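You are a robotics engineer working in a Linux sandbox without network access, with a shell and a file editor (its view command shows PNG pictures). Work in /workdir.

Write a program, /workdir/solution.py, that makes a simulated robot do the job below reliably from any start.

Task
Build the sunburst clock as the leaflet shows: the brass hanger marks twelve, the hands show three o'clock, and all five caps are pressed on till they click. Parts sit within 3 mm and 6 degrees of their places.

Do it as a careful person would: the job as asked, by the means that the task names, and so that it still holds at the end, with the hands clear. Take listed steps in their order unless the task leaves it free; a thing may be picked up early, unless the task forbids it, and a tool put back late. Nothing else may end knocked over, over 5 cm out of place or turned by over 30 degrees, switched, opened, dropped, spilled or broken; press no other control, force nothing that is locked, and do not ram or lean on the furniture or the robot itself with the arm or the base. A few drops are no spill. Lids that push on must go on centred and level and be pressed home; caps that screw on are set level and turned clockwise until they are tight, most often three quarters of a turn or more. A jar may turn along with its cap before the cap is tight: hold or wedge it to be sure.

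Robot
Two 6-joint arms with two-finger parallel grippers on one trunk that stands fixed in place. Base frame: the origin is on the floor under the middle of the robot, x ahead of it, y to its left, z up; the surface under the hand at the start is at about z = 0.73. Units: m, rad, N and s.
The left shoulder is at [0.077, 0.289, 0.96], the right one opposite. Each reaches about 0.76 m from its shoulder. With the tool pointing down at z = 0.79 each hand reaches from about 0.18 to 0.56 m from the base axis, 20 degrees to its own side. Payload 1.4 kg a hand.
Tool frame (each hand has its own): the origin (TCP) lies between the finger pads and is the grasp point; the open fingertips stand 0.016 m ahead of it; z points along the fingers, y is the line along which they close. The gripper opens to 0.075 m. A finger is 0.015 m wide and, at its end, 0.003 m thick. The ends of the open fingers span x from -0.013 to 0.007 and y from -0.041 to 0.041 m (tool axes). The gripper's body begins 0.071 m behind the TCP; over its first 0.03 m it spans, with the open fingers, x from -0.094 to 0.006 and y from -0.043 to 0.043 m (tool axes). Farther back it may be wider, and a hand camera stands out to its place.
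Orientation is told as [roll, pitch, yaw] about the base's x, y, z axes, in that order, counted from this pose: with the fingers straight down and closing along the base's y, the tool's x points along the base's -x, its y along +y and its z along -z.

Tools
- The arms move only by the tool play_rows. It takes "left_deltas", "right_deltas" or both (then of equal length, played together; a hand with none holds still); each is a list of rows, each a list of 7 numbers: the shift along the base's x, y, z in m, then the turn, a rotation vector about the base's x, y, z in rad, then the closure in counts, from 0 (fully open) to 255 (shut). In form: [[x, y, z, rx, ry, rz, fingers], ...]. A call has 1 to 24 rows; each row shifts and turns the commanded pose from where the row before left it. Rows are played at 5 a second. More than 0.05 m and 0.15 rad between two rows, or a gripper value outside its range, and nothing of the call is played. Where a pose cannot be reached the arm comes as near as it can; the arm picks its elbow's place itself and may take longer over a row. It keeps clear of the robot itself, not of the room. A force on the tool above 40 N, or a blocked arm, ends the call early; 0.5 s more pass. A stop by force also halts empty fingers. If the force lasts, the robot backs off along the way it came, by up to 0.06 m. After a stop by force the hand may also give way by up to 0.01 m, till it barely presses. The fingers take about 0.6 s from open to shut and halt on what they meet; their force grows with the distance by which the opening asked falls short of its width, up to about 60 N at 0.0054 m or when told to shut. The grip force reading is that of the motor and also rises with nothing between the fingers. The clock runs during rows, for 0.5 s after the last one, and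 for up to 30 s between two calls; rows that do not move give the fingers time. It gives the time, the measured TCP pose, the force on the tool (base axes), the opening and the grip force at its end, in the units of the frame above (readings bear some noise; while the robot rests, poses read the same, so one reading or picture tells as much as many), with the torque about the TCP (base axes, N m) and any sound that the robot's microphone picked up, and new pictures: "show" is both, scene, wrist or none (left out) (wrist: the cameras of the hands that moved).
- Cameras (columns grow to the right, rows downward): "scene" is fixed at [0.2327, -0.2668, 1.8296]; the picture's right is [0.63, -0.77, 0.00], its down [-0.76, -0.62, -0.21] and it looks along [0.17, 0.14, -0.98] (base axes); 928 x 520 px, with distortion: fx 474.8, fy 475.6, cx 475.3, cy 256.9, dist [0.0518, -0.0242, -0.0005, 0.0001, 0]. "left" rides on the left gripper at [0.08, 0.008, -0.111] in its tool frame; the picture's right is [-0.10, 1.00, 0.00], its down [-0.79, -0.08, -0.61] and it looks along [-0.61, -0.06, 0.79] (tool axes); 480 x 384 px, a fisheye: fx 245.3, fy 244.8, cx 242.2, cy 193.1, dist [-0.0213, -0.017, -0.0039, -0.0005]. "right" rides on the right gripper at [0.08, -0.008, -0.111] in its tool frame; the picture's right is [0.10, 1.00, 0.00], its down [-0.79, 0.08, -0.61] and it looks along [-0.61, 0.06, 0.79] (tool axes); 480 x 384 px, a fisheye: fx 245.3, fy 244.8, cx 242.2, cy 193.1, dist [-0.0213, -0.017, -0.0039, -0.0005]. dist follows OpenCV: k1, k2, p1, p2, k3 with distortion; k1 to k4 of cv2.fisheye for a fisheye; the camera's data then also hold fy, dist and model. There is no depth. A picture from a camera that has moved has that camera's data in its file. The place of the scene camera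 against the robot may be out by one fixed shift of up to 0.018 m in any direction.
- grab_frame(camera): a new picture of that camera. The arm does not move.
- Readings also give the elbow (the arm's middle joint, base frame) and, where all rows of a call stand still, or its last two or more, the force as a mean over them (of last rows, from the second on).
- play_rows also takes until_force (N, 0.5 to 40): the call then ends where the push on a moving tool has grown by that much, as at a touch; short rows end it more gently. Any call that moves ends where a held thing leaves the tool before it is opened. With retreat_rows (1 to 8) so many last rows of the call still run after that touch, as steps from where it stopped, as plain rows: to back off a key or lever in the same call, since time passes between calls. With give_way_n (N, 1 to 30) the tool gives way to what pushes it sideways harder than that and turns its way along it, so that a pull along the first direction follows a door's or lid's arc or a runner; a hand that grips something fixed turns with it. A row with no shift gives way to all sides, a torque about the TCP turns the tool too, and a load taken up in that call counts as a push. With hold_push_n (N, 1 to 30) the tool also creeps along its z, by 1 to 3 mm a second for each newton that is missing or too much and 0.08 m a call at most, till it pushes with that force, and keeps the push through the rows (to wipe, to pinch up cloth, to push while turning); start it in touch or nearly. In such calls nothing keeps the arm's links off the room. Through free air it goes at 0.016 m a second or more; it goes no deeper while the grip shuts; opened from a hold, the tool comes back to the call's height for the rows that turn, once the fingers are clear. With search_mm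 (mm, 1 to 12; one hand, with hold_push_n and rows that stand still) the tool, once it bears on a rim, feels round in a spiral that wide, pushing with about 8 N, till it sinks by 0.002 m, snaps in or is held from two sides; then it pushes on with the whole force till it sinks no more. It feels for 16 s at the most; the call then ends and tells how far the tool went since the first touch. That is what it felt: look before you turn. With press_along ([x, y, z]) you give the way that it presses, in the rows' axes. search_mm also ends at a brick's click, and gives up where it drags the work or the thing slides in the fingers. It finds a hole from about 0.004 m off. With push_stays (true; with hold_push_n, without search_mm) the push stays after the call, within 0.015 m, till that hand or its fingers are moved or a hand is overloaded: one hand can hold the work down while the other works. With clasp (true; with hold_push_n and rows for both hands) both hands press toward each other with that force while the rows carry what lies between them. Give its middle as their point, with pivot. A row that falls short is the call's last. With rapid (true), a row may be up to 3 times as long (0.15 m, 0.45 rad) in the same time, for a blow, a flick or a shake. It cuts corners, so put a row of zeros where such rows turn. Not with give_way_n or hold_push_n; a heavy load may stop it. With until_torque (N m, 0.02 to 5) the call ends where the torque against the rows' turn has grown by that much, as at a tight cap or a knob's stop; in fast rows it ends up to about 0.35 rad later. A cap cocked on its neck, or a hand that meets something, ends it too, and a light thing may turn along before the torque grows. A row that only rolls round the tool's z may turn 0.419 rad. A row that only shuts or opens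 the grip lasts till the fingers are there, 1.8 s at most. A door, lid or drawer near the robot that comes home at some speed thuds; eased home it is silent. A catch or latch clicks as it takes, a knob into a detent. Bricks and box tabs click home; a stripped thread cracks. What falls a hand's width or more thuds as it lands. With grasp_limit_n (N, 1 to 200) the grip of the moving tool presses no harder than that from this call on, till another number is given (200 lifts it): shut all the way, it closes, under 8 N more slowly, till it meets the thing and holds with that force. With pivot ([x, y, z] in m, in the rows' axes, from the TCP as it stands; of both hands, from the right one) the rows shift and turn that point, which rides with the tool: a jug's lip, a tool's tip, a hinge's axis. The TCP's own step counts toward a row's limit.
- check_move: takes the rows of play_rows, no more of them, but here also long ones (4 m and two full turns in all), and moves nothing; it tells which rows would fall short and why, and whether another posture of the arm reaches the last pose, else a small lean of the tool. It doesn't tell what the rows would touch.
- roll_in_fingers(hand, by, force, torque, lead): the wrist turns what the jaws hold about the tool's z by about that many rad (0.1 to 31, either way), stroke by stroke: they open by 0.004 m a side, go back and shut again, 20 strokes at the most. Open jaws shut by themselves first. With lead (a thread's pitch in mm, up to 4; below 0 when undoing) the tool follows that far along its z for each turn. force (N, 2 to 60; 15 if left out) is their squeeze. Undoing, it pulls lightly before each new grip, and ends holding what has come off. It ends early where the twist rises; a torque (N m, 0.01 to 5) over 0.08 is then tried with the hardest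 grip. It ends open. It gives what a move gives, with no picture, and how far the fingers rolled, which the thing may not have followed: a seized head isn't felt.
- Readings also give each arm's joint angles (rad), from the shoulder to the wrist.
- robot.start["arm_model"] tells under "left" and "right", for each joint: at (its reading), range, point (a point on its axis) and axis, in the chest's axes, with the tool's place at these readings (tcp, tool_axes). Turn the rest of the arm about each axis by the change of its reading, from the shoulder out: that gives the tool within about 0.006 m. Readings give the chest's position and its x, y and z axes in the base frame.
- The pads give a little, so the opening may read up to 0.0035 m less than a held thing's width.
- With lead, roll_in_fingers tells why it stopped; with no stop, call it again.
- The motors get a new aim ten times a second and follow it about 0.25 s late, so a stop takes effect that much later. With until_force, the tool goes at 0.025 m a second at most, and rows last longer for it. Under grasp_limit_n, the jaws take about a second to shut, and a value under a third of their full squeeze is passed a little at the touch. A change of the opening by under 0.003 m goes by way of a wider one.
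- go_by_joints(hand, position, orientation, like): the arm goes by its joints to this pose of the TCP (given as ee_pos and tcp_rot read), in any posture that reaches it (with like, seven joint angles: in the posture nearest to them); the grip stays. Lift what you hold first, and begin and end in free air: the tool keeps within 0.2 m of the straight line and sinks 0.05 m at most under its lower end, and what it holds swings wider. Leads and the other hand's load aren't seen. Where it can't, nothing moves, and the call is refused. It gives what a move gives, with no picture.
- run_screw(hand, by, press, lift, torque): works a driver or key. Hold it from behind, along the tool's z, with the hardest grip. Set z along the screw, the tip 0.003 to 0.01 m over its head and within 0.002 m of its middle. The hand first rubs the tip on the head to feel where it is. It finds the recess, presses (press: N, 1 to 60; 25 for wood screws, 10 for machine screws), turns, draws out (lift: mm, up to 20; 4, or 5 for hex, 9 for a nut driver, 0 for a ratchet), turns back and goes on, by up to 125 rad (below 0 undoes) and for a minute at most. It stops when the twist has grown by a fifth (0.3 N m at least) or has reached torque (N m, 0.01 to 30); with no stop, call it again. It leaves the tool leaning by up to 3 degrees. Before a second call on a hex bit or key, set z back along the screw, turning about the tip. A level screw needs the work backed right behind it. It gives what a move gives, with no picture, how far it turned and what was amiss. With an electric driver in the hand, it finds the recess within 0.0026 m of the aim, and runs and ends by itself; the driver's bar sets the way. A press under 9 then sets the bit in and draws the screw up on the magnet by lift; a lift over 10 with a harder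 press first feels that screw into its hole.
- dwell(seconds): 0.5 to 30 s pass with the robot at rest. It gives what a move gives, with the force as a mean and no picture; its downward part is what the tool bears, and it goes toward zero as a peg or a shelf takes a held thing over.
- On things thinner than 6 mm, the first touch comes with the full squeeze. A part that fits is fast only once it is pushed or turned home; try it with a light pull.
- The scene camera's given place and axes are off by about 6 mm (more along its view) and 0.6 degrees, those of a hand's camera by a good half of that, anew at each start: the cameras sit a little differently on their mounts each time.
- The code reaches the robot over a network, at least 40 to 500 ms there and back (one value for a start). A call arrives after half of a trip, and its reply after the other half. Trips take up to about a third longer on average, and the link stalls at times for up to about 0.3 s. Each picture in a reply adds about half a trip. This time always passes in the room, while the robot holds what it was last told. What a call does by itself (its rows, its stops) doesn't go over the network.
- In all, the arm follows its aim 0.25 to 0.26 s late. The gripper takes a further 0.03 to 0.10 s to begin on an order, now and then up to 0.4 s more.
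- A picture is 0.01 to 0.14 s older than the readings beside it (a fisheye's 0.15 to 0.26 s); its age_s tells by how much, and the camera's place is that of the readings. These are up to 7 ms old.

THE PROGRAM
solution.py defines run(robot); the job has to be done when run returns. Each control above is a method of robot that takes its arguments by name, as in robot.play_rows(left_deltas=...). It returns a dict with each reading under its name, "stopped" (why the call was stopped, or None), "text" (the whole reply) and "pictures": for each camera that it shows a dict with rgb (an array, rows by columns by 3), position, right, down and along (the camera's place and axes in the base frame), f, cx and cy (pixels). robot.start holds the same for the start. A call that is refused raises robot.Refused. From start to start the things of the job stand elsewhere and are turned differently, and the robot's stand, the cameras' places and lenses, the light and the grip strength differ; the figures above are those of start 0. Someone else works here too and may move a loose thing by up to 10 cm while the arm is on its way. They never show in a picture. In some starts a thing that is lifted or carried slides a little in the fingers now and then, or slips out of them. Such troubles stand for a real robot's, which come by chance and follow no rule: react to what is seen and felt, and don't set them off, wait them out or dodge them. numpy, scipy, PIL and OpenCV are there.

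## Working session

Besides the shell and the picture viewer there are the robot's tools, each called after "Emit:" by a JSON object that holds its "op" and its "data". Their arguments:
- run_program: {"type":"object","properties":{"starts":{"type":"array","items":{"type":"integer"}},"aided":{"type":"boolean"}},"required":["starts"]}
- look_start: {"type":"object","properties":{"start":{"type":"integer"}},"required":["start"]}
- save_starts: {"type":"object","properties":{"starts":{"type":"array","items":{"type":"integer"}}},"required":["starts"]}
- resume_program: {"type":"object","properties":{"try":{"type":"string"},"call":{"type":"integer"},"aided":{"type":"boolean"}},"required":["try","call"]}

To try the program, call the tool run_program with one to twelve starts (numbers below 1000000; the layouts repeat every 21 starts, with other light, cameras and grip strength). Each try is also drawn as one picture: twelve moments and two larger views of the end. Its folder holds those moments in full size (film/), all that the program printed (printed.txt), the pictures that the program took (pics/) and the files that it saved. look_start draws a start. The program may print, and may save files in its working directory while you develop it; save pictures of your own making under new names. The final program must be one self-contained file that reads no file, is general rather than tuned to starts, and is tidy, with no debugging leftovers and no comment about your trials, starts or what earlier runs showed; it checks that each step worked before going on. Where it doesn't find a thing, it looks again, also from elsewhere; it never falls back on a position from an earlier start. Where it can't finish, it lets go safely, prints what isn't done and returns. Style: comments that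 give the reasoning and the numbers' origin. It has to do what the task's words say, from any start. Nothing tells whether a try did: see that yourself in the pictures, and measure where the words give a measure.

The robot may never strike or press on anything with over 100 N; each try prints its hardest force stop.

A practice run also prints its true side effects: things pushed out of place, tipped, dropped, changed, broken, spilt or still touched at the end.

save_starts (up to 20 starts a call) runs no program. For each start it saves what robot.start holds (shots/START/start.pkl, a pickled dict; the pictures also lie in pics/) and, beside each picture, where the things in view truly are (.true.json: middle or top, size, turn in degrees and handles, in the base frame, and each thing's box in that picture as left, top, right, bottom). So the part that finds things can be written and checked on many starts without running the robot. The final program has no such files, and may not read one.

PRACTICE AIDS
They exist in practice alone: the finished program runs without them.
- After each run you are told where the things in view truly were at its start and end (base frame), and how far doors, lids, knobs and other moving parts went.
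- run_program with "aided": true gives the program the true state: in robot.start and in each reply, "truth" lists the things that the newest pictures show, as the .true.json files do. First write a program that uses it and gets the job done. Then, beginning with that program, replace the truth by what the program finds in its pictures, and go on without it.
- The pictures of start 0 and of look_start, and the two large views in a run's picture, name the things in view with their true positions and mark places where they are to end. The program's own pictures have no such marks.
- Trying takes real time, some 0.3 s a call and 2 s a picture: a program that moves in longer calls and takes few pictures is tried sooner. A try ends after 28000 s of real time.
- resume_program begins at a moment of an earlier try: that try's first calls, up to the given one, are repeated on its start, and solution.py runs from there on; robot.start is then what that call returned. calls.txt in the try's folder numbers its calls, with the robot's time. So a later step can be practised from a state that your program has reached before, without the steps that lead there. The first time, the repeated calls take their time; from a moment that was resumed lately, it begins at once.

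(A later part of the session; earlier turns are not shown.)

Emit:
{"op": "run_program", "data": {"starts": [246,247,248,249,250,251,252,253,254,255,256,257]}}

```text
start 246: the program ran to its end; ended at 1679 s after 870 calls; force stops 0; side effects: none; picture: runs/030_start246/film.png
truly, at the start (base frame, m): padauk clock wedge middle [0.681, 0.138, 0.737], turned 65.0 degrees; maple clock wedge middle [0.386, -0.414, 0.746], turned -66.0 degrees; walnut clock wedge middle [0.353, 0.157, 0.746], turned -86.0 degrees; padauk clock wedge middle [0.483, -0.452, 0.746], turned 0.0 degrees; maple clock wedge middle [0.474, 0.047, 0.746], turned -95.0 degrees; walnut clock wedge middle [0.287, -0.561, 0.737], turned 81.0 degrees; padauk clock wedge middle [0.307, 0.066, 0.743], turned 13.0 degrees; maple clock wedge middle [0.483, -0.536, 0.746], turned 180.0 degrees; walnut clock wedge middle [0.651, 0.029, 0.742], turned -179.0 degrees; padauk clock wedge middle [0.284, -0.357, 0.737], turned -103.0 degrees; maple clock wedge middle [0.503, 0.225, 0.737], turned 165.0 degrees; walnut clock wedge middle [0.456, -0.642, 0.737], turned 165.0 degrees; clock rosette middle [0.655, -0.207, 0.735], turned -40.0 degrees; short hour hand middle [0.565, -0.418, 0.75], turned -90.0 degrees; long minute hand middle [0.597, -0.518, 0.75], turned -90.0 degrees; brass clock cap middle [0.425, 0.169, 0.745], turned 140.0 degrees
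truly, at the end (base frame, m): padauk clock wedge middle [0.405, -0.19, 0.768], turned -180.0 degrees; maple clock wedge middle [0.513, -0.219, 0.768], turned -30.0 degrees; walnut clock wedge middle [0.492, -0.24, 0.768], turned -60.0 degrees; padauk clock wedge middle [0.463, -0.132, 0.768], turned 90.0 degrees; maple clock wedge middle [0.434, -0.24, 0.768], turned -120.0 degrees; walnut clock wedge middle [0.434, -0.14, 0.768], turned 120.0 degrees; padauk clock wedge middle [0.521, -0.19, 0.768], turned 0.0 degrees; maple clock wedge middle [0.413, -0.162, 0.768], turned 150.0 degrees; walnut clock wedge middle [0.513, -0.162, 0.768], turned 30.0 degrees; padauk clock wedge middle [0.463, -0.249, 0.768], turned -90.0 degrees; maple clock wedge middle [0.491, -0.14, 0.768], turned 60.0 degrees; walnut clock wedge middle [0.412, -0.219, 0.768], turned -150.0 degrees; clock rosette middle [0.463, -0.19, 0.78], turned -56.0 degrees; short hour hand middle [0.463, -0.204, 0.789], turned -90.0 degrees; long minute hand middle [0.485, -0.19, 0.798], turned 0.0 degrees; brass clock cap middle [0.463, -0.11, 0.781], turned -175.0 degrees

start 247: the program ran to its end; ended at 1877 s after 991 calls; force stops 0; side effects: none; picture: runs/030_start247/film.png
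truly, at the start (base frame, m): padauk clock wedge middle [0.474, 0.007, 0.746], turned 75.0 degrees; maple clock wedge middle [0.687, -0.6, 0.737], turned 119.0 degrees; walnut clock wedge middle [0.377, -0.012, 0.746], turned 0.0 degrees; padauk clock wedge middle [0.391, -0.379, 0.746], turned 89.0 degrees; maple clock wedge middle [0.501, 0.147, 0.746], turned 23.0 degrees; walnut clock wedge middle [0.507, -0.55, 0.746], turned 46.0 degrees; padauk clock wedge middle [0.321, 0.196, 0.746], turned -25.0 degrees; maple clock wedge middle [0.652, -0.424, 0.742], turned -1.0 degrees; walnut clock wedge middle [0.444, 0.237, 0.737], turned 170.0 degrees; padauk clock wedge middle [0.324, -0.646, 0.737], turned 32.0 degrees; maple clock wedge middle [0.688, 0.068, 0.737], turned -173.0 degrees; walnut clock wedge middle [0.481, -0.372, 0.746], turned -18.0 degrees; clock rosette middle [0.307, -0.436, 0.74], turned -98.0 degrees; short hour hand middle [0.565, -0.418, 0.75], turned -90.0 degrees; long minute hand middle [0.597, -0.518, 0.75], turned -90.0 degrees; brass clock cap middle [0.651, 0.007, 0.736], turned -96.0 degrees
truly, at the end (base frame, m): padauk clock wedge middle [0.463, -0.132, 0.768], turned 90.0 degrees; maple clock wedge middle [0.514, -0.218, 0.768], turned -30.0 degrees; walnut clock wedge middle [0.434, -0.14, 0.768], turned 120.0 degrees; padauk clock wedge middle [0.405, -0.19, 0.768], turned 180.0 degrees; maple clock wedge middle [0.434, -0.24, 0.768], turned -120.0 degrees; walnut clock wedge middle [0.413, -0.219, 0.768], turned -150.0 degrees; padauk clock wedge middle [0.521, -0.19, 0.768], turned 0.0 degrees; maple clock wedge middle [0.412, -0.161, 0.768], turned 150.0 degrees; walnut clock wedge middle [0.513, -0.161, 0.768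], turned 30.0 degrees; padauk clock wedge middle [0.463, -0.248, 0.768], turned -90.0 degrees; maple clock wedge middle [0.491, -0.14, 0.768], turned 60.0 degrees; walnut clock wedge middle [0.492, -0.24, 0.768], turned -60.0 degrees; clock rosette middle [0.463, -0.19, 0.78], turned -39.0 degrees; short hour hand middle [0.463, -0.203, 0.789], turned -90.0 degrees; long minute hand middle [0.486, -0.191, 0.798], turned -2.0 degrees; brass clock cap middle [0.463, -0.19, 0.81], turned -70.0 degrees
Going on from a fresh look: the left arm: stopped in row 5 (left hand): the held thing left the tool; the commanded pose is now the measured one
Going on from a fresh look: the right arm: stopped in row 9 (right hand): the held thing left the tool; the commanded pose is now the measured one

start 248: the program ran to its end; ended at 1514 s after 905 calls; force stops 0; side effects: none; picture: runs/030_start248/film.png
truly, at the start (base frame, m): padauk clock wedge middle [0.403, -0.066, 0.746], turned -17.0 degrees; maple clock wedge middle [0.33, -0.54, 0.746], turned -48.0 degrees; walnut clock wedge middle [0.574, -0.028, 0.746], turned 86.0 degrees; padauk clock wedge middle [0.483, -0.502, 0.746], turned 0.0 degrees; maple clock wedge middle [0.483, 0.106, 0.746], turned 180.0 degrees; walnut clock wedge middle [0.277, -0.427, 0.737], turned -85.0 degrees; padauk clock wedge middle [0.298, 0.017, 0.742], turned 3.0 degrees; maple clock wedge middle [0.484, -0.414, 0.746], turned 174.0 degrees; walnut clock wedge middle [0.304, 0.146, 0.737], turned 105.0 degrees; padauk clock wedge middle [0.437, -0.657, 0.741], turned 0.0 degrees; maple clock wedge middle [0.483, 0.022, 0.746], turned 0.0 degrees; walnut clock wedge middle [0.649, -0.422, 0.743],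 turned -174.0 degrees; clock rosette middle [0.65, -0.491, 0.735], turned -92.0 degrees; short hour hand middle [0.565, -0.468, 0.75], turned -90.0 degrees; long minute hand middle [0.597, -0.568, 0.75], turned -90.0 degrees; brass clock cap middle [0.653, 0.006, 0.736], turned 138.0 degrees
truly, at the end (base frame, m): padauk clock wedge middle [0.462, -0.298, 0.768], turned -90.0 degrees; maple clock wedge middle [0.434, -0.291, 0.768], turned -120.0 degrees; walnut clock wedge middle [0.513, -0.211, 0.768], turned 30.0 degrees; padauk clock wedge middle [0.521, -0.24, 0.768], turned 0.0 degrees; maple clock wedge middle [0.513, -0.269, 0.768], turned -30.0 degrees; walnut clock wedge middle [0.491, -0.291, 0.768], turned -61.0 degrees; padauk clock wedge middle [0.463, -0.182, 0.768], turned 90.0 degrees; maple clock wedge middle [0.413, -0.211, 0.768], turned 150.0 degrees; walnut clock wedge middle [0.434, -0.19, 0.768], turned 120.0 degrees; padauk clock wedge middle [0.404, -0.24, 0.768], turned 179.0 degrees; maple clock wedge middle [0.492, -0.19, 0.768], turned 60.0 degrees; walnut clock wedge middle [0.413, -0.269, 0.768], turned -151.0 degrees; clock rosette middle [0.462, -0.24, 0.78], turned -106.0 degrees; short hour hand middle [0.463, -0.254, 0.789], turned -91.0 degrees; long minute hand middle [0.485, -0.241, 0.798], turned -1.0 degrees; brass clock cap middle [0.463, -0.24, 0.81], turned 168.0 degrees

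start 249: the program ran to its end; ended at 1464 s after 909 calls; force stops 0; side effects: none; picture: runs/030_start249/film.png
truly, at the start (base frame, m): padauk clock wedge middle [0.362, 0.164, 0.737], turned 34.0 degrees; maple clock wedge middle [0.229, -0.444, 0.737], turned 89.0 degrees; walnut clock wedge middle [0.628, -0.059, 0.737], turned -96.0 degrees; padauk clock wedge middle [0.437, -0.604, 0.746], turned 67.0 degrees; maple clock wedge middle [0.521, -0.058, 0.746], turned -161.0 degrees; walnut clock wedge middle [0.327, -0.468, 0.746], turned 0.0 degrees; padauk clock wedge middle [0.598, 0.046, 0.743], turned 9.0 degrees; maple clock wedge middle [0.458, -0.731, 0.737], turned -159.0 degrees; walnut clock wedge middle [0.299, 0.001, 0.746], turned 85.0 degrees; padauk clock wedge middle [0.22, -0.571, 0.737], turned -93.0 degrees; maple clock wedge middle [0.405, -0.061, 0.746], turned 80.0 degrees; walnut clock wedge middle [0.44, -0.459, 0.746], turned -81.0 degrees; clock rosette middle [0.595, -0.364, 0.74], turned 169.0 degrees; short hour hand middle [0.515, -0.518, 0.75], turned -90.0 degrees; long minute hand middle [0.547, -0.618, 0.75], turned -90.0 degrees; brass clock cap middle [0.619, -0.25, 0.736], turned -103.0 degrees
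truly, at the end (base frame, m): padauk clock wedge middle [0.471, -0.291, 0.768], turned 0.0 degrees; maple clock wedge middle [0.363, -0.261, 0.768], turned 150.0 degrees; walnut clock wedge middle [0.364, -0.319, 0.768], turned -150.0 degrees; padauk clock wedge middle [0.414, -0.233, 0.768], turned 90.0 degrees; maple clock wedge middle [0.385, -0.34, 0.768], turned -119.0 degrees; walnut clock wedge middle [0.463, -0.262, 0.768], turned 31.0 degrees; padauk clock wedge middle [0.355, -0.29, 0.768], turned -180.0 degrees; maple clock wedge middle [0.464, -0.32, 0.768], turned -30.0 degrees; walnut clock wedge middle [0.385, -0.24, 0.768], turned 120.0 degrees; padauk clock wedge middle [0.413, -0.348, 0.768], turned -89.0 degrees; maple clock wedge middle [0.443, -0.24, 0.768], turned 60.0 degrees; walnut clock wedge middle [0.442, -0.341, 0.768], turned -59.0 degrees; clock rosette middle [0.414, -0.29, 0.78], turned 166.0 degrees; short hour hand middle [0.414, -0.303, 0.789], turned -90.0 degrees; long minute hand middle [0.436, -0.29, 0.798], turned 0.0 degrees; brass clock cap middle [0.413, -0.37, 0.781], turned -89.0 degrees
Going on from a fresh look: the right arm: stopped in row 5 (right hand): the held thing left the tool; the commanded pose is now the measured one

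start 250: the program ran to its end; ended at 1605 s after 909 calls; force stops 0; side effects: none; picture: runs/030_start250/film.png
truly, at the start (base frame, m): padauk clock wedge middle [0.483, -0.012, 0.746], turned 180.0 degrees; maple clock wedge middle [0.464, -0.603, 0.742], turned 8.0 degrees; walnut clock wedge middle [0.381, 0.159, 0.746], turned -17.0 degrees; padauk clock wedge middle [0.433, -0.379, 0.746], turned -178.0 degrees; maple clock wedge middle [0.265, 0.072, 0.737], turned -69.0 degrees; walnut clock wedge middle [0.64, -0.245, 0.741], turned 89.0 degrees; padauk clock wedge middle [0.377, 0.072, 0.746], turned 180.0 degrees; maple clock wedge middle [0.355, -0.621, 0.737], turned -38.0 degrees; walnut clock wedge middle [0.502, 0.26, 0.737], turned -65.0 degrees; padauk clock wedge middle [0.306, -0.406, 0.743], turned -121.0 degrees; maple clock wedge middle [0.547, 0.077, 0.746], turned 138.0 degrees; walnut clock wedge middle [0.282, -0.274, 0.74], turned 32.0 degrees; clock rosette middle [0.743, -0.439, 0.735], turned 63.0 degrees; short hour hand middle [0.565, -0.418, 0.75], turned -90.0 degrees; long minute hand middle [0.597, -0.518, 0.75], turned -90.0 degrees; brass clock cap middle [0.499, 0.151, 0.745], turned -49.0 degrees
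truly, at the end (base frame, m): padauk clock wedge middle [0.52, -0.19, 0.768], turned 0.0 degrees; maple clock wedge middle [0.491, -0.14, 0.768], turned 60.0 degrees; walnut clock wedge middle [0.413, -0.219, 0.768], turned -150.0 degrees; padauk clock wedge middle [0.404, -0.191, 0.768], turned -179.0 degrees; maple clock wedge middle [0.434, -0.24, 0.768], turned -120.0 degrees; walnut clock wedge middle [0.513, -0.161, 0.768], turned 30.0 degrees; padauk clock wedge middle [0.463, -0.132, 0.768], turned 90.0 degrees; maple clock wedge middle [0.513, -0.219, 0.768], turned -30.0 degrees; walnut clock wedge middle [0.492, -0.24, 0.768], turned -60.0 degrees; padauk clock wedge middle [0.463, -0.249, 0.768], turned -90.0 degrees; maple clock wedge middle [0.412, -0.162, 0.768], turned 150.0 degrees; walnut clock wedge middle [0.434, -0.14, 0.768], turned 119.0 degrees; clock rosette middle [0.463, -0.19, 0.78], turned 168.0 degrees; short hour hand middle [0.463, -0.204, 0.789], turned -90.0 degrees; long minute hand middle [0.485, -0.191, 0.798], turned 0.0 degrees; brass clock cap middle [0.463, -0.11, 0.781], turned 83.0 degrees

start 251: the program ran to its end; ended at 2558 s after 1388 calls; force stops 0; side effects: none; picture: runs/030_start251/film.png
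truly, at the start (base frame, m): padauk clock wedge middle [0.372, 0.101, 0.746], turned 109.0 degrees; maple clock wedge middle [0.339, -0.598, 0.744], turned 32.0 degrees; walnut clock wedge middle [0.597, 0.086, 0.746], turned -15.0 degrees; padauk clock wedge middle [0.462, -0.618, 0.74], turned 168.0 degrees; maple clock wedge middle [0.503, -0.017, 0.746], turned -167.0 degrees; walnut clock wedge middle [0.352, -0.365, 0.746], turned -156.0 degrees; padauk clock wedge middle [0.277, 0.165, 0.737], turned -79.0 degrees; maple clock wedge middle [0.483, -0.536, 0.746], turned 180.0 degrees; walnut clock wedge middle [0.484, 0.072, 0.746], turned -172.0 degrees; padauk clock wedge middle [0.377, -0.452, 0.746], turned 180.0 degrees; maple clock wedge middle [0.388, 0.277, 0.737], turned 57.0 degrees; walnut clock wedge middle [0.494, -0.422, 0.746], turned -86.0 degrees; clock rosette middle [0.675, -0.516, 0.735], turned 149.0 degrees; short hour hand middle [0.565, -0.418, 0.75], turned -90.0 degrees; long minute hand middle [0.597, -0.518, 0.75], turned -90.0 degrees; brass clock cap middle [0.539, 0.238, 0.736], turned 7.0 degrees
truly, at the end (base frame, m): padauk clock wedge middle [0.463, -0.132, 0.768], turned 90.0 degrees; maple clock wedge middle [0.413, -0.161, 0.768], turned 150.0 degrees; walnut clock wedge middle [0.512, -0.16, 0.768], turned 30.0 degrees; padauk clock wedge middle [0.521, -0.19, 0.768], turned 0.0 degrees; maple clock wedge middle [0.513, -0.219, 0.768], turned -30.0 degrees; walnut clock wedge middle [0.413, -0.219, 0.768], turned -151.0 degrees; padauk clock wedge middle [0.463, -0.248, 0.768], turned -90.0 degrees; maple clock wedge middle [0.434, -0.24, 0.768], turned -120.0 degrees; walnut clock wedge middle [0.434, -0.139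, 0.768], turned 121.0 degrees; padauk clock wedge middle [0.404, -0.19, 0.768], turned -180.0 degrees; maple clock wedge middle [0.491, -0.139, 0.768], turned 60.0 degrees; walnut clock wedge middle [0.492, -0.24, 0.768], turned -60.0 degrees; clock rosette middle [0.463, -0.19, 0.78], turned 138.0 degrees; short hour hand middle [0.463, -0.203, 0.789], turned -90.0 degrees; long minute hand middle [0.485, -0.19, 0.798], turned 0.0 degrees; brass clock cap middle [0.463, -0.27, 0.781], turned 128.0 degrees
Going on from a fresh look: the right arm can't get there
Going on from a fresh look: no loose rosette is to be seen
Going on from a fresh look: no loose rosette is to be seen
Going on from a fresh look: no loose rosette is to be seen
Going on from a fresh look: no loose rosette is to be seen
Going on from a fresh look: no loose rosette is to be seen
Going on from a fresh look: the right arm: stopped in row 24 (right hand): the held thing left the tool; the commanded pose is now the measured one

start 252: the program ran to its end; ended at 1763 s after 919 calls; force stops 0; side effects: none; picture: runs/030_start252/film.png
truly, at the start (base frame, m): padauk clock wedge middle [0.675, 0.078, 0.737], turned 14.0 degrees; maple clock wedge middle [0.39, -0.619, 0.742], turned 107.0 degrees; walnut clock wedge middle [0.379, 0.06, 0.746], turned -52.0 degrees; padauk clock wedge middle [0.521, -0.587, 0.746], turned 26.0 degrees; maple clock wedge middle [0.478, 0.221, 0.744], turned 16.0 degrees; walnut clock wedge middle [0.377, -0.368, 0.746], turned 0.0 degrees; padauk clock wedge middle [0.278, -0.155, 0.737], turned 88.0 degrees; maple clock wedge middle [0.285, -0.524, 0.737], turned -78.0 degrees; walnut clock wedge middle [0.342, 0.242, 0.737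], turned -166.0 degrees; padauk clock wedge middle [0.377, -0.452, 0.746], turned 180.0 degrees; maple clock wedge middle [0.51, 0.061, 0.746], turned 177.0 degrees; walnut clock wedge middle [0.483, -0.368, 0.746], turned 180.0 degrees; clock rosette middle [0.473, -0.478, 0.744], turned -33.0 degrees; short hour hand middle [0.565, -0.418, 0.75], turned -90.0 degrees; long minute hand middle [0.597, -0.518, 0.75], turned -90.0 degrees; brass clock cap middle [0.556, 0.142, 0.745], turned -172.0 degrees
truly, at the end (base frame, m): padauk clock wedge middle [0.521, -0.191, 0.768], turned 0.0 degrees; maple clock wedge middle [0.413, -0.162, 0.768], turned 150.0 degrees; walnut clock wedge middle [0.434, -0.141, 0.768], turned 120.0 degrees; padauk clock wedge middle [0.463, -0.249, 0.768], turned -90.0 degrees; maple clock wedge middle [0.492, -0.14, 0.768], turned 60.0 degrees; walnut clock wedge middle [0.492, -0.24, 0.768], turned -60.0 degrees; padauk clock wedge middle [0.463, -0.132, 0.768], turned 90.0 degrees; maple clock wedge middle [0.513, -0.219, 0.768], turned -30.0 degrees; walnut clock wedge middle [0.513, -0.161, 0.768], turned 30.0 degrees; padauk clock wedge middle [0.405, -0.191, 0.768], turned 180.0 degrees; maple clock wedge middle [0.434, -0.24, 0.768], turned -119.0 degrees; walnut clock wedge middle [0.413, -0.219, 0.768], turned -150.0 degrees; clock rosette middle [0.463, -0.19, 0.78], turned -18.0 degrees; short hour hand middle [0.463, -0.204, 0.789], turned -90.0 degrees; long minute hand middle [0.486, -0.191, 0.798], turned -1.0 degrees; brass clock cap middle [0.463, -0.11, 0.781], turned 111.0 degrees

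start 253: the program ran to its end; ended at 2191 s after 1127 calls; force stops 0; side effects: none; picture: runs/030_start253/film.png
truly, at the start (base frame, m): padauk clock wedge middle [0.3, -0.105, 0.74], turned 85.0 degrees; maple clock wedge middle [0.32, -0.53, 0.745], turned -171.0 degrees; walnut clock wedge middle [0.363, 0.021, 0.746], turned -88.0 degrees; padauk clock wedge middle [0.696, -0.496, 0.737], turned 27.0 degrees; maple clock wedge middle [0.528, 0.242, 0.742], turned 66.0 degrees; walnut clock wedge middle [0.377, -0.368, 0.746], turned 0.0 degrees; padauk clock wedge middle [0.415, 0.244, 0.742], turned -71.0 degrees; maple clock wedge middle [0.503, -0.599, 0.744], turned 35.0 degrees; walnut clock wedge middle [0.508, 0.036, 0.746], turned -57.0 degrees; padauk clock wedge middle [0.377, -0.452, 0.746], turned 180.0 degrees; maple clock wedge middle [0.692, 0.127, 0.737], turned -34.0 degrees; walnut clock wedge middle [0.661, -0.362, 0.737], turned -86.0 degrees; clock rosette middle [0.647, -0.279, 0.74], turned 2.0 degrees; short hour hand middle [0.565, -0.418, 0.75], turned -90.0 degrees; long minute hand middle [0.597, -0.518, 0.75], turned -90.0 degrees; brass clock cap middle [0.612, 0.201, 0.745], turned -155.0 degrees
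truly, at the end (base frame, m): padauk clock wedge middle [0.463, -0.248, 0.768], turned -90.0 degrees; maple clock wedge middle [0.413, -0.161, 0.768], turned 151.0 degrees; walnut clock wedge middle [0.412, -0.219, 0.768], turned -150.0 degrees; padauk clock wedge middle [0.521, -0.19, 0.768], turned 0.0 degrees; maple clock wedge middle [0.434, -0.241, 0.768], turned -121.0 degrees; walnut clock wedge middle [0.434, -0.14, 0.768], turned 120.0 degrees; padauk clock wedge middle [0.464, -0.132, 0.768], turned 90.0 degrees; maple clock wedge middle [0.492, -0.14, 0.768], turned 59.0 degrees; walnut clock wedge middle [0.492, -0.24, 0.768], turned -60.0 degrees; padauk clock wedge middle [0.405, -0.189, 0.768], turned -179.0 degrees; maple clock wedge middle [0.513, -0.219, 0.768], turned -30.0 degrees; walnut clock wedge middle [0.733, -0.368, 0.737], turned -6.0 degrees; clock rosette middle [0.648, -0.279, 0.74], turned 2.0 degrees; short hour hand middle [0.543, -0.401, 0.743], turned -95.0 degrees; long minute hand middle [0.597, -0.518, 0.75], turned -90.0 degrees; brass clock cap middle [0.612, 0.201, 0.745], turned -155.0 degrees
t of reach
Going on from a fresh look: the walnut wedge is out of reach
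Going on from a fresh look: the walnut wedge is out of reach
Going on from a fresh look: the walnut wedge is out of reach
Going on from a fresh look: the walnut wedge is out of reach
Going on from a fresh look: the walnut wedge is out of reach
Going on from a fresh look: the walnut wedge is out of reach
Going on from a fresh look: the walnut wedge is out of reach
Going on from a fresh look: the walnut wedge is out of reach
Going on from a fresh look: the walnut wedge is out of reach
Going on from a fresh look: the walnut wedge is out of reach
Going on from a fresh look: the walnut wedge is out of reach
Going on from a fresh look: the walnut wedge is out of reach
Going on from a fresh look: the walnut wedge is out of reach
Going on from a fresh look: the walnut wedge is out of reach
Going on from a fresh look: the walnut wedge is out of reach
Going on from a fresh look: the walnut wedge is out of reach
Going on from a fresh look: the walnut wedge is out of reach
Going on from a fresh look: the walnut wedge is out of reach
Going on from a fresh look: the walnut wedge is out of reach
Going on from a fresh look: the walnut wedge is out of reach
Going on from a fresh look: the walnut wedge is out of reach
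Going on from a fresh look: the walnut wedge is out of reach
Going on from a fresh look: the walnut wedge is out of reach
Going on from a fresh look: the walnut wedge is out of reach
Going on from a fresh look: the walnut wedge is out of reach
Going on from a fresh look: the walnut wedge is out of reach
Going on from a fresh look: the walnut wedge is out of reach
Going on from a fresh look: the walnut wedge is out of reach
Going on from a fresh look: the walnut wedge is out of reach
Going on from a fresh look: the walnut wedge is out of reach
Going on from a fresh look: the walnut wedge is out of reach
Going on from a fresh look: the walnut wedge is out of reach
Going on from a fresh look: the walnut wedge is out of reach
Going on from a fresh look: the walnut wedge is out of reach
Going on from a fresh look: the walnut wedge is out of reach
Going on from a fresh look: the walnut wedge is out of reach
Going on from a fresh look: the walnut wedge is out of reach
Not done: walnut wedge at 11
Not done: cap at 12
Not done: cap at 3
Not done: cap at 6
Not done: cap at 9
Not done: rosette on the arbor
Not done: hour hand on the arbor
Not done: minute hand on the arbor
Not done: cap on the arbor

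start 254: the program ran to its end; ended at 1551 s after 915 calls; force stops 0; side effects: none; picture: runs/030_start254/film.png
truly, at the start (base frame, m): padauk clock wedge middle [0.708, 0.157, 0.737], turned 130.0 degrees; maple clock wedge middle [0.3, -0.59, 0.741], turned -18.0 degrees; walnut clock wedge middle [0.628, 0.002, 0.746], turned -147.0 degrees; padauk clock wedge middle [0.489, -0.381, 0.746], turned -29.0 degrees; maple clock wedge middle [0.51, 0.231, 0.743], turned 136.0 degrees; walnut clock wedge middle [0.377, -0.368, 0.746], turned 0.0 degrees; padauk clock wedge middle [0.34, -0.007, 0.746], turned 97.0 degrees; maple clock wedge middle [0.667, -0.447, 0.737], turned -109.0 degrees; walnut clock wedge middle [0.384, 0.196, 0.746], turned 85.0 degrees; padauk clock wedge middle [0.318, -0.451, 0.745], turned -147.0 degrees; maple clock wedge middle [0.498, -0.017, 0.746], turned -9.0 degrees; walnut clock wedge middle [0.482, -0.595, 0.745], turned -171.0 degrees; clock rosette middle [0.656, -0.247, 0.735], turned -166.0 degrees; short hour hand middle [0.565, -0.418, 0.75], turned -90.0 degrees; long minute hand middle [0.597, -0.518, 0.75], turned -90.0 degrees; brass clock cap middle [0.423, 0.128, 0.745], turned 64.0 degrees
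truly, at the end (base frame, m): padauk clock wedge middle [0.521, -0.19, 0.768], turned 0.0 degrees; maple clock wedge middle [0.513, -0.219, 0.768], turned -30.0 degrees; walnut clock wedge middle [0.514, -0.161, 0.768], turned 30.0 degrees; padauk clock wedge middle [0.463, -0.248, 0.768], turned -89.0 degrees; maple clock wedge middle [0.413, -0.161, 0.768], turned 150.0 degrees; walnut clock wedge middle [0.491, -0.24, 0.768], turned -59.0 degrees; padauk clock wedge middle [0.462, -0.132, 0.768], turned 90.0 degrees; maple clock wedge middle [0.434, -0.24, 0.768], turned -119.0 degrees; walnut clock wedge middle [0.413, -0.219, 0.768], turned -150.0 degrees; padauk clock wedge middle [0.404, -0.19, 0.768], turned -180.0 degrees; maple clock wedge middle [0.492, -0.14, 0.768], turned 60.0 degrees; walnut clock wedge middle [0.434, -0.14, 0.768], turned 120.0 degrees; clock rosette middle [0.463, -0.19, 0.78], turned -166.0 degrees; short hour hand middle [0.463, -0.203, 0.789], turned -90.0 degrees; long minute hand middle [0.485, -0.19, 0.798], turned 0.0 degrees; brass clock cap middle [0.463, -0.11, 0.781], turned 32.0 degrees
Going on from a fresh look: the left arm: stopped in row 7 (left hand): the held thing left the tool; the commanded pose is now the measured one
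Going on from a fresh look: the right arm: stopped in row 16 (right hand): the held thing left the tool; the commanded pose is now the measured one

start 255: the program ran to its end; ended at 2183 s after 1118 calls; force stops 0; side effects: none; picture: runs/030_start255/film.png
truly, at the start (base frame, m): padauk clock wedge middle [0.289, -0.23, 0.742], turned 25.0 degrees; maple clock wedge middle [0.277, -0.373, 0.737], turned 87.0 degrees; walnut clock wedge middle [0.305, -0.015, 0.743], turned -21.0 degrees; padauk clock wedge middle [0.501, -0.416, 0.746], turned -87.0 degrees; maple clock wedge middle [0.544, 0.092, 0.746], turned -63.0 degrees; walnut clock wedge middle [0.394, -0.65, 0.737], turned -153.0 degrees; padauk clock wedge middle [0.286, 0.096, 0.737], turned 96.0 degrees; maple clock wedge middle [0.483, -0.536, 0.746], turned 180.0 degrees; walnut clock wedge middle [0.451, 0.089, 0.746], turned -73.0 degrees; padauk clock wedge middle [0.381, -0.397, 0.746], turned -116.0 degrees; maple clock wedge middle [0.433, 0.227, 0.741], turned -180.0 degrees; walnut clock wedge middle [0.53, -0.615, 0.737], turned -16.0 degrees; clock rosette middle [0.655, -0.302, 0.735], turned -68.0 degrees; short hour hand middle [0.565, -0.418, 0.75], turned -90.0 degrees; long minute hand middle [0.597, -0.518, 0.75], turned -90.0 degrees; brass clock cap middle [0.407, -0.039, 0.745], turned 124.0 degrees
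truly, at the end (base frame, m): padauk clock wedge middle [0.405, -0.19, 0.768], turned 180.0 degrees; maple clock wedge middle [0.435, -0.24, 0.768], turned -120.0 degrees; walnut clock wedge middle [0.413, -0.219, 0.768], turned -150.0 degrees; padauk clock wedge middle [0.464, -0.131, 0.768], turned 90.0 degrees; maple clock wedge middle [0.514, -0.218, 0.768], turned -31.0 degrees; walnut clock wedge middle [0.435, -0.14, 0.768], turned 120.0 degrees; padauk clock wedge middle [0.522, -0.189, 0.768], turned 0.0 degrees; maple clock wedge middle [0.413, -0.161, 0.768], turned 150.0 degrees; walnut clock wedge middle [0.493, -0.239, 0.768], turned -61.0 degrees; padauk clock wedge middle [0.463, -0.248, 0.768], turned -90.0 degrees; maple clock wedge middle [0.492, -0.14, 0.768], turned 60.0 degrees; walnut clock wedge middle [0.514, -0.161, 0.768], turned 30.0 degrees; clock rosette middle [0.463, -0.19, 0.78], turned -68.0 degrees; short hour hand middle [0.463, -0.203, 0.789], turned -90.0 degrees; long minute hand middle [0.486, -0.19, 0.798], turned 0.0 degrees; brass clock cap middle [0.384, -0.19, 0.781], turned 110.0 degrees

start 256: the program ran to its end; ended at 1781 s after 997 calls; force stops 0; side effects: none; picture: runs/030_start256/film.png
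truly, at the start (base frame, m): padauk clock wedge middle [0.648, 0.117, 0.742], turned 146.0 degrees; maple clock wedge middle [0.409, -0.458, 0.746], turned -125.0 degrees; walnut clock wedge middle [0.667, -0.033, 0.737], turned 89.0 degrees; padauk clock wedge middle [0.676, -0.478, 0.737], turned -49.0 degrees; maple clock wedge middle [0.464, -0.014, 0.746], turned -15.0 degrees; walnut clock wedge middle [0.273, -0.527, 0.737], turned 59.0 degrees; padauk clock wedge middle [0.317, 0.068, 0.746], turned 17.0 degrees; maple clock wedge middle [0.267, -0.358, 0.737], turned -79.0 degrees; walnut clock wedge middle [0.297, 0.208, 0.74], turned -64.0 degrees; padauk clock wedge middle [0.415, -0.627, 0.742], turned 69.0 degrees; maple clock wedge middle [0.483, 0.072, 0.746], turned 0.0 degrees; walnut clock wedge middle [0.483, -0.368, 0.746], turned 180.0 degrees; clock rosette middle [0.65, -0.145, 0.735], turned -172.0 degrees; short hour hand middle [0.565, -0.418, 0.75], turned -90.0 degrees; long minute hand middle [0.597, -0.518, 0.75], turned -90.0 degrees; brass clock cap middle [0.379, 0.223, 0.736], turned 131.0 degrees
truly, at the end (base frame, m): padauk clock wedge middle [0.463, -0.132, 0.768], turned 90.0 degrees; maple clock wedge middle [0.434, -0.24, 0.768], turned -120.0 degrees; walnut clock wedge middle [0.513, -0.161, 0.768], turned 31.0 degrees; padauk clock wedge middle [0.521, -0.191, 0.768], turned 1.0 degrees; maple clock wedge middle [0.514, -0.219, 0.768], turned -29.0 degrees; walnut clock wedge middle [0.434, -0.14, 0.768], turned 120.0 degrees; padauk clock wedge middle [0.463, -0.248, 0.768], turned -90.0 degrees; maple clock wedge middle [0.412, -0.162, 0.768], turned 149.0 degrees; walnut clock wedge middle [0.492, -0.241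, 0.768], turned -60.0 degrees; padauk clock wedge middle [0.404, -0.191, 0.768], turned 179.0 degrees; maple clock wedge middle [0.491, -0.14, 0.768], turned 60.0 degrees; walnut clock wedge middle [0.413, -0.219, 0.768], turned -151.0 degrees; clock rosette middle [0.463, -0.19, 0.78], turned -109.0 degrees; short hour hand middle [0.463, -0.203, 0.789], turned -90.0 degrees; long minute hand middle [0.485, -0.191, 0.798], turned -1.0 degrees; brass clock cap middle [0.463, -0.27, 0.781], turned -79.0 degrees
Going on from a fresh look: the fingers didn't get down beside the padauk wedge
Going on from a fresh look: the right arm: stopped in row 2 (right hand): the held thing left the tool; the commanded pose is now the measured one
Going on from a fresh look: the right arm: stopped in row 24 (right hand): the held thing left the tool; the commanded pose is now the measured one

start 257: the program ran to its end; ended at 2060 s after 996 calls; force stops 0; side effects: none; picture: runs/030_start257/film.png
truly, at the start (base frame, m): padauk clock wedge middle [0.277, 0.124, 0.737], turned 61.0 degrees; maple clock wedge middle [0.354, -0.522, 0.746], turned 53.0 degrees; walnut clock wedge middle [0.368, 0.303, 0.737], turned -124.0 degrees; padauk clock wedge middle [0.489, -0.623, 0.742], turned 87.0 degrees; maple clock wedge middle [0.687, 0.112, 0.737], turned -177.0 degrees; walnut clock wedge middle [0.335, -0.407, 0.746], turned -10.0 degrees; padauk clock wedge middle [0.465, -0.004, 0.746], turned 180.0 degrees; maple clock wedge middle [0.683, -0.564, 0.737], turned 83.0 degrees; walnut clock wedge middle [0.51, 0.218, 0.745], turned 102.0 degrees; padauk clock wedge middle [0.381, -0.629, 0.737], turned 7.0 degrees; maple clock wedge middle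 [0.414, 0.089, 0.746], turned -24.0 degrees; walnut clock wedge middle [0.475, -0.409, 0.746], turned 98.0 degrees; clock rosette middle [0.297, -0.274, 0.735], turned 7.0 degrees; short hour hand middle [0.565, -0.418, 0.75], turned -90.0 degrees; long minute hand middle [0.597, -0.518, 0.75], turned -90.0 degrees; brass clock cap middle [0.543, 0.054, 0.745], turned -31.0 degrees
truly, at the end (base frame, m): padauk clock wedge middle [0.463, -0.132, 0.768], turned 90.0 degrees; maple clock wedge middle [0.414, -0.161, 0.768], turned 150.0 degrees; walnut clock wedge middle [0.513, -0.161, 0.768], turned 29.0 degrees; padauk clock wedge middle [0.521, -0.189, 0.768], turned -1.0 degrees; maple clock wedge middle [0.492, -0.14, 0.768], turned 60.0 degrees; walnut clock wedge middle [0.492, -0.241, 0.768], turned -60.0 degrees; padauk clock wedge middle [0.405, -0.19, 0.768], turned -180.0 degrees; maple clock wedge middle [0.514, -0.219, 0.768], turned -31.0 degrees; walnut clock wedge middle [0.413, -0.218, 0.768], turned -150.0 degrees; padauk clock wedge middle [0.463, -0.248, 0.768], turned -90.0 degrees; maple clock wedge middle [0.434, -0.24, 0.768], turned -120.0 degrees; walnut clock wedge middle [0.434, -0.139, 0.768], turned 120.0 degrees; clock rosette middle [0.463, -0.19, 0.78], turned -38.0 degrees; short hour hand middle [0.463, -0.203, 0.789], turned -90.0 degrees; long minute hand middle [0.485, -0.19, 0.798], turned 0.0 degrees; brass clock cap middle [0.463, -0.27, 0.781], turned -14.0 degrees
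Going on from a fresh look: the fingers didn't get down beside the padauk wedge
```

```bash
cd /workdir && cp solution.py /tmp/solution_030.py && cp -r src /tmp/src_030 && ls runs/030_start246 runs/030_start246/film | head -40; ls runs/030_start246/pics | tail -5; tail -5 runs/030_start246/calls.txt | cut -c1-300; for s in $(seq 246 257); do echo $s clicks $(grep -ci click runs/030_start$s/calls.txt) thud $(grep -ci thud runs/030_start$s/calls.txt); done; sort runs/030_start253/printed.txt | uniq -c; head -20 runs/030_start253/printed.txt
```

```text
runs/030_start246:
calls.txt
film
film.png
pics
printed.txt
solution.py

runs/030_start246/film:
00_0s.png
01_52s.png
02_98s.png
03_162s.png
04_263s.png
05_413s.png
06_570s.png
07_783s.png
08_970s.png
09_1198s.png
10_1405s.png
11_1679s.png
919_right.png
925_right.json
925_right.png
927_right.json
927_right.png
866 1669.9 s play_rows
867 1671.7 s play_rows
868 1673.2 s play_rows
869 1675.2 s play_rows
870 1678.7 s play_rows
246 clicks 0 thud 0
247 clicks 0 thud 0
248 clicks 0 thud 0
249 clicks 0 thud 0
250 clicks 0 thud 0
251 clicks 0 thud 0
252 clicks 0 thud 0
253 clicks 0 thud 0
254 clicks 0 thud 0
255 clicks 0 thud 0
256 clicks 0 thud 0
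257 clicks 0 thud 0
      1 Going on from a fresh look: the fingers missed the padauk wedge
      1 Going on from a fresh look: the left arm: stopped in row 6 (left hand): the held thing left the tool; the commanded pose is now the measured one
      2 Going on from a fresh look: the right arm: stopped in row 1 (right hand): the held thing left the tool; the commanded pose is now the measured one
      1 Going on from a fresh look: the right arm: stopped in row 15 (right hand): the held thing left the tool; the commanded pose is now the measured one
      1 Going on from a fresh look: the right arm: stopped in row 9 (right hand): the held thing left the tool; the commanded pose is now the measured one
     95 Going on from a fresh look: the walnut wedge is out of reach
      1 Not done: cap at 12
      1 Not done: cap at 3
      1 Not done: cap at 6
      1 Not done: cap at 9
      1 Not done: cap on the arbor
      1 Not done: hour hand on the arbor
      1 Not done: minute hand on the arbor
      1 Not done: rosette on the arbor
      1 Not done: walnut wedge at 11
Going on from a fresh look: the fingers missed the padauk wedge
Going on from a fresh look: the right arm: stopped in row 15 (right hand): the held thing left the tool; the commanded pose is now the measured one
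Going on from a fresh look: the right arm: stopped in row 1 (right hand): the held thing left the tool; the commanded pose is now the measured one
Going on from a fresh look: the left arm: stopped in row 6 (left hand): the held thing left the tool; the commanded pose is now the measured one
Going on from a fresh look: the right arm: stopped in row 1 (right hand): the held thing left the tool; the commanded pose is now the measured one
Going on from a fresh look: the right arm: stopped in row 9 (right hand): the held thing left the tool; the commanded pose is now the measured one
Going on from a fresh look: the walnut wedge is out of reach
Going on from a fresh look: the walnut wedge is out of reach
Going on from a fresh look: the walnut wedge is out of reach
Going on from a fresh look: the walnut wedge is out of reach
Going on from a fresh look: the walnut wedge is out of reach
Going on from a fresh look: the walnut wedge is out of reach
Going on from a fresh look: the walnut wedge is out of reach
Going on from a fresh look: the walnut wedge is out of reach
Going on from a fresh look: the walnut wedge is out of reach
Going on from a fresh look: the walnut wedge is out of reach
Going on from a fresh look: the walnut wedge is out of reach
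Going on from a fresh look: the walnut wedge is out of reach
Going on from a fresh look: the walnut wedge is out of reach
Going on from a fresh look: the walnut wedge is out of reach
```

```bash
cd /workdir && python3 - <<'E'
import cv2,glob,numpy as np,os,re
tiles=[]
for s in range(246,258):
    f=sorted(glob.glob(f'runs/030_start{s}/film/*.png'))[-1]
    im=cv2.imread(f)
    if s==246: print(im.shape)
    c=cv2.resize(im[130:250,280:430],None,fx=3,fy=3,interpolation=cv2.INTER_CUBIC)
    cv2.putText(c,str(s),(5,20),0,.7,(0,0,255),2)
    tiles.append(c)
cv2.imwrite('/tmp/end030.png',np.vstack([np.hstack(tiles[i:i+4]) for i in (0,4,8)]))
tiles=[]
for s in range(246,258):
    fs=sorted(glob.glob(f'runs/030_start{s}/pics/*.png'),key=lambda p:int(os.path.basename(p).split('_')[0]))
    print(s,[os.path.basename(p) for p in fs[-4:]])
    im=cv2.imread(fs[-1]); im=cv2.resize(im,(480,384))
    cv2.putText(im,str(s),(5,20),0,.7,(0,0,255),2)
    tiles.append(im)
cv2.imwrite('/tmp/last030.png',np.vstack([np.hstack(tiles[i:i+4]) for i in (0,4,8)]))
E
```

```text
(400, 640, 3)
246 ['916_right.png', '919_right.png', '925_right.png', '927_right.png']
247 ['1039_right.png', '1041_right.png', '1045_right.png', '1049_right.png']
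248 ['947_right.png', '953_right.png', '957_right.png', '959_right.png']
249 ['950_right.png', '953_right.png', '959_right.png', '963_right.png']
250 ['956_right.png', '959_right.png', '961_right.png', '964_right.png']
251 ['1442_right.png', '1444_right.png', '1448_right.png', '1452_right.png']
252 ['962_right.png', '964_right.png', '970_right.png', '975_right.png']
253 ['1188_right.png', '1190_right.png', '1193_right.png', '1195_right.png']
254 ['958_right.png', '964_right.png', '967_right.png', '970_right.png']
255 ['1167_right.png', '1169_right.png', '1172_right.png', '1178_right.png']
256 ['1046_right.png', '1049_right.png', '1052_right.png', '1055_right.png']
257 ['1043_right.png', '1049_right.png', '1052_right.png', '1054_right.png']
```

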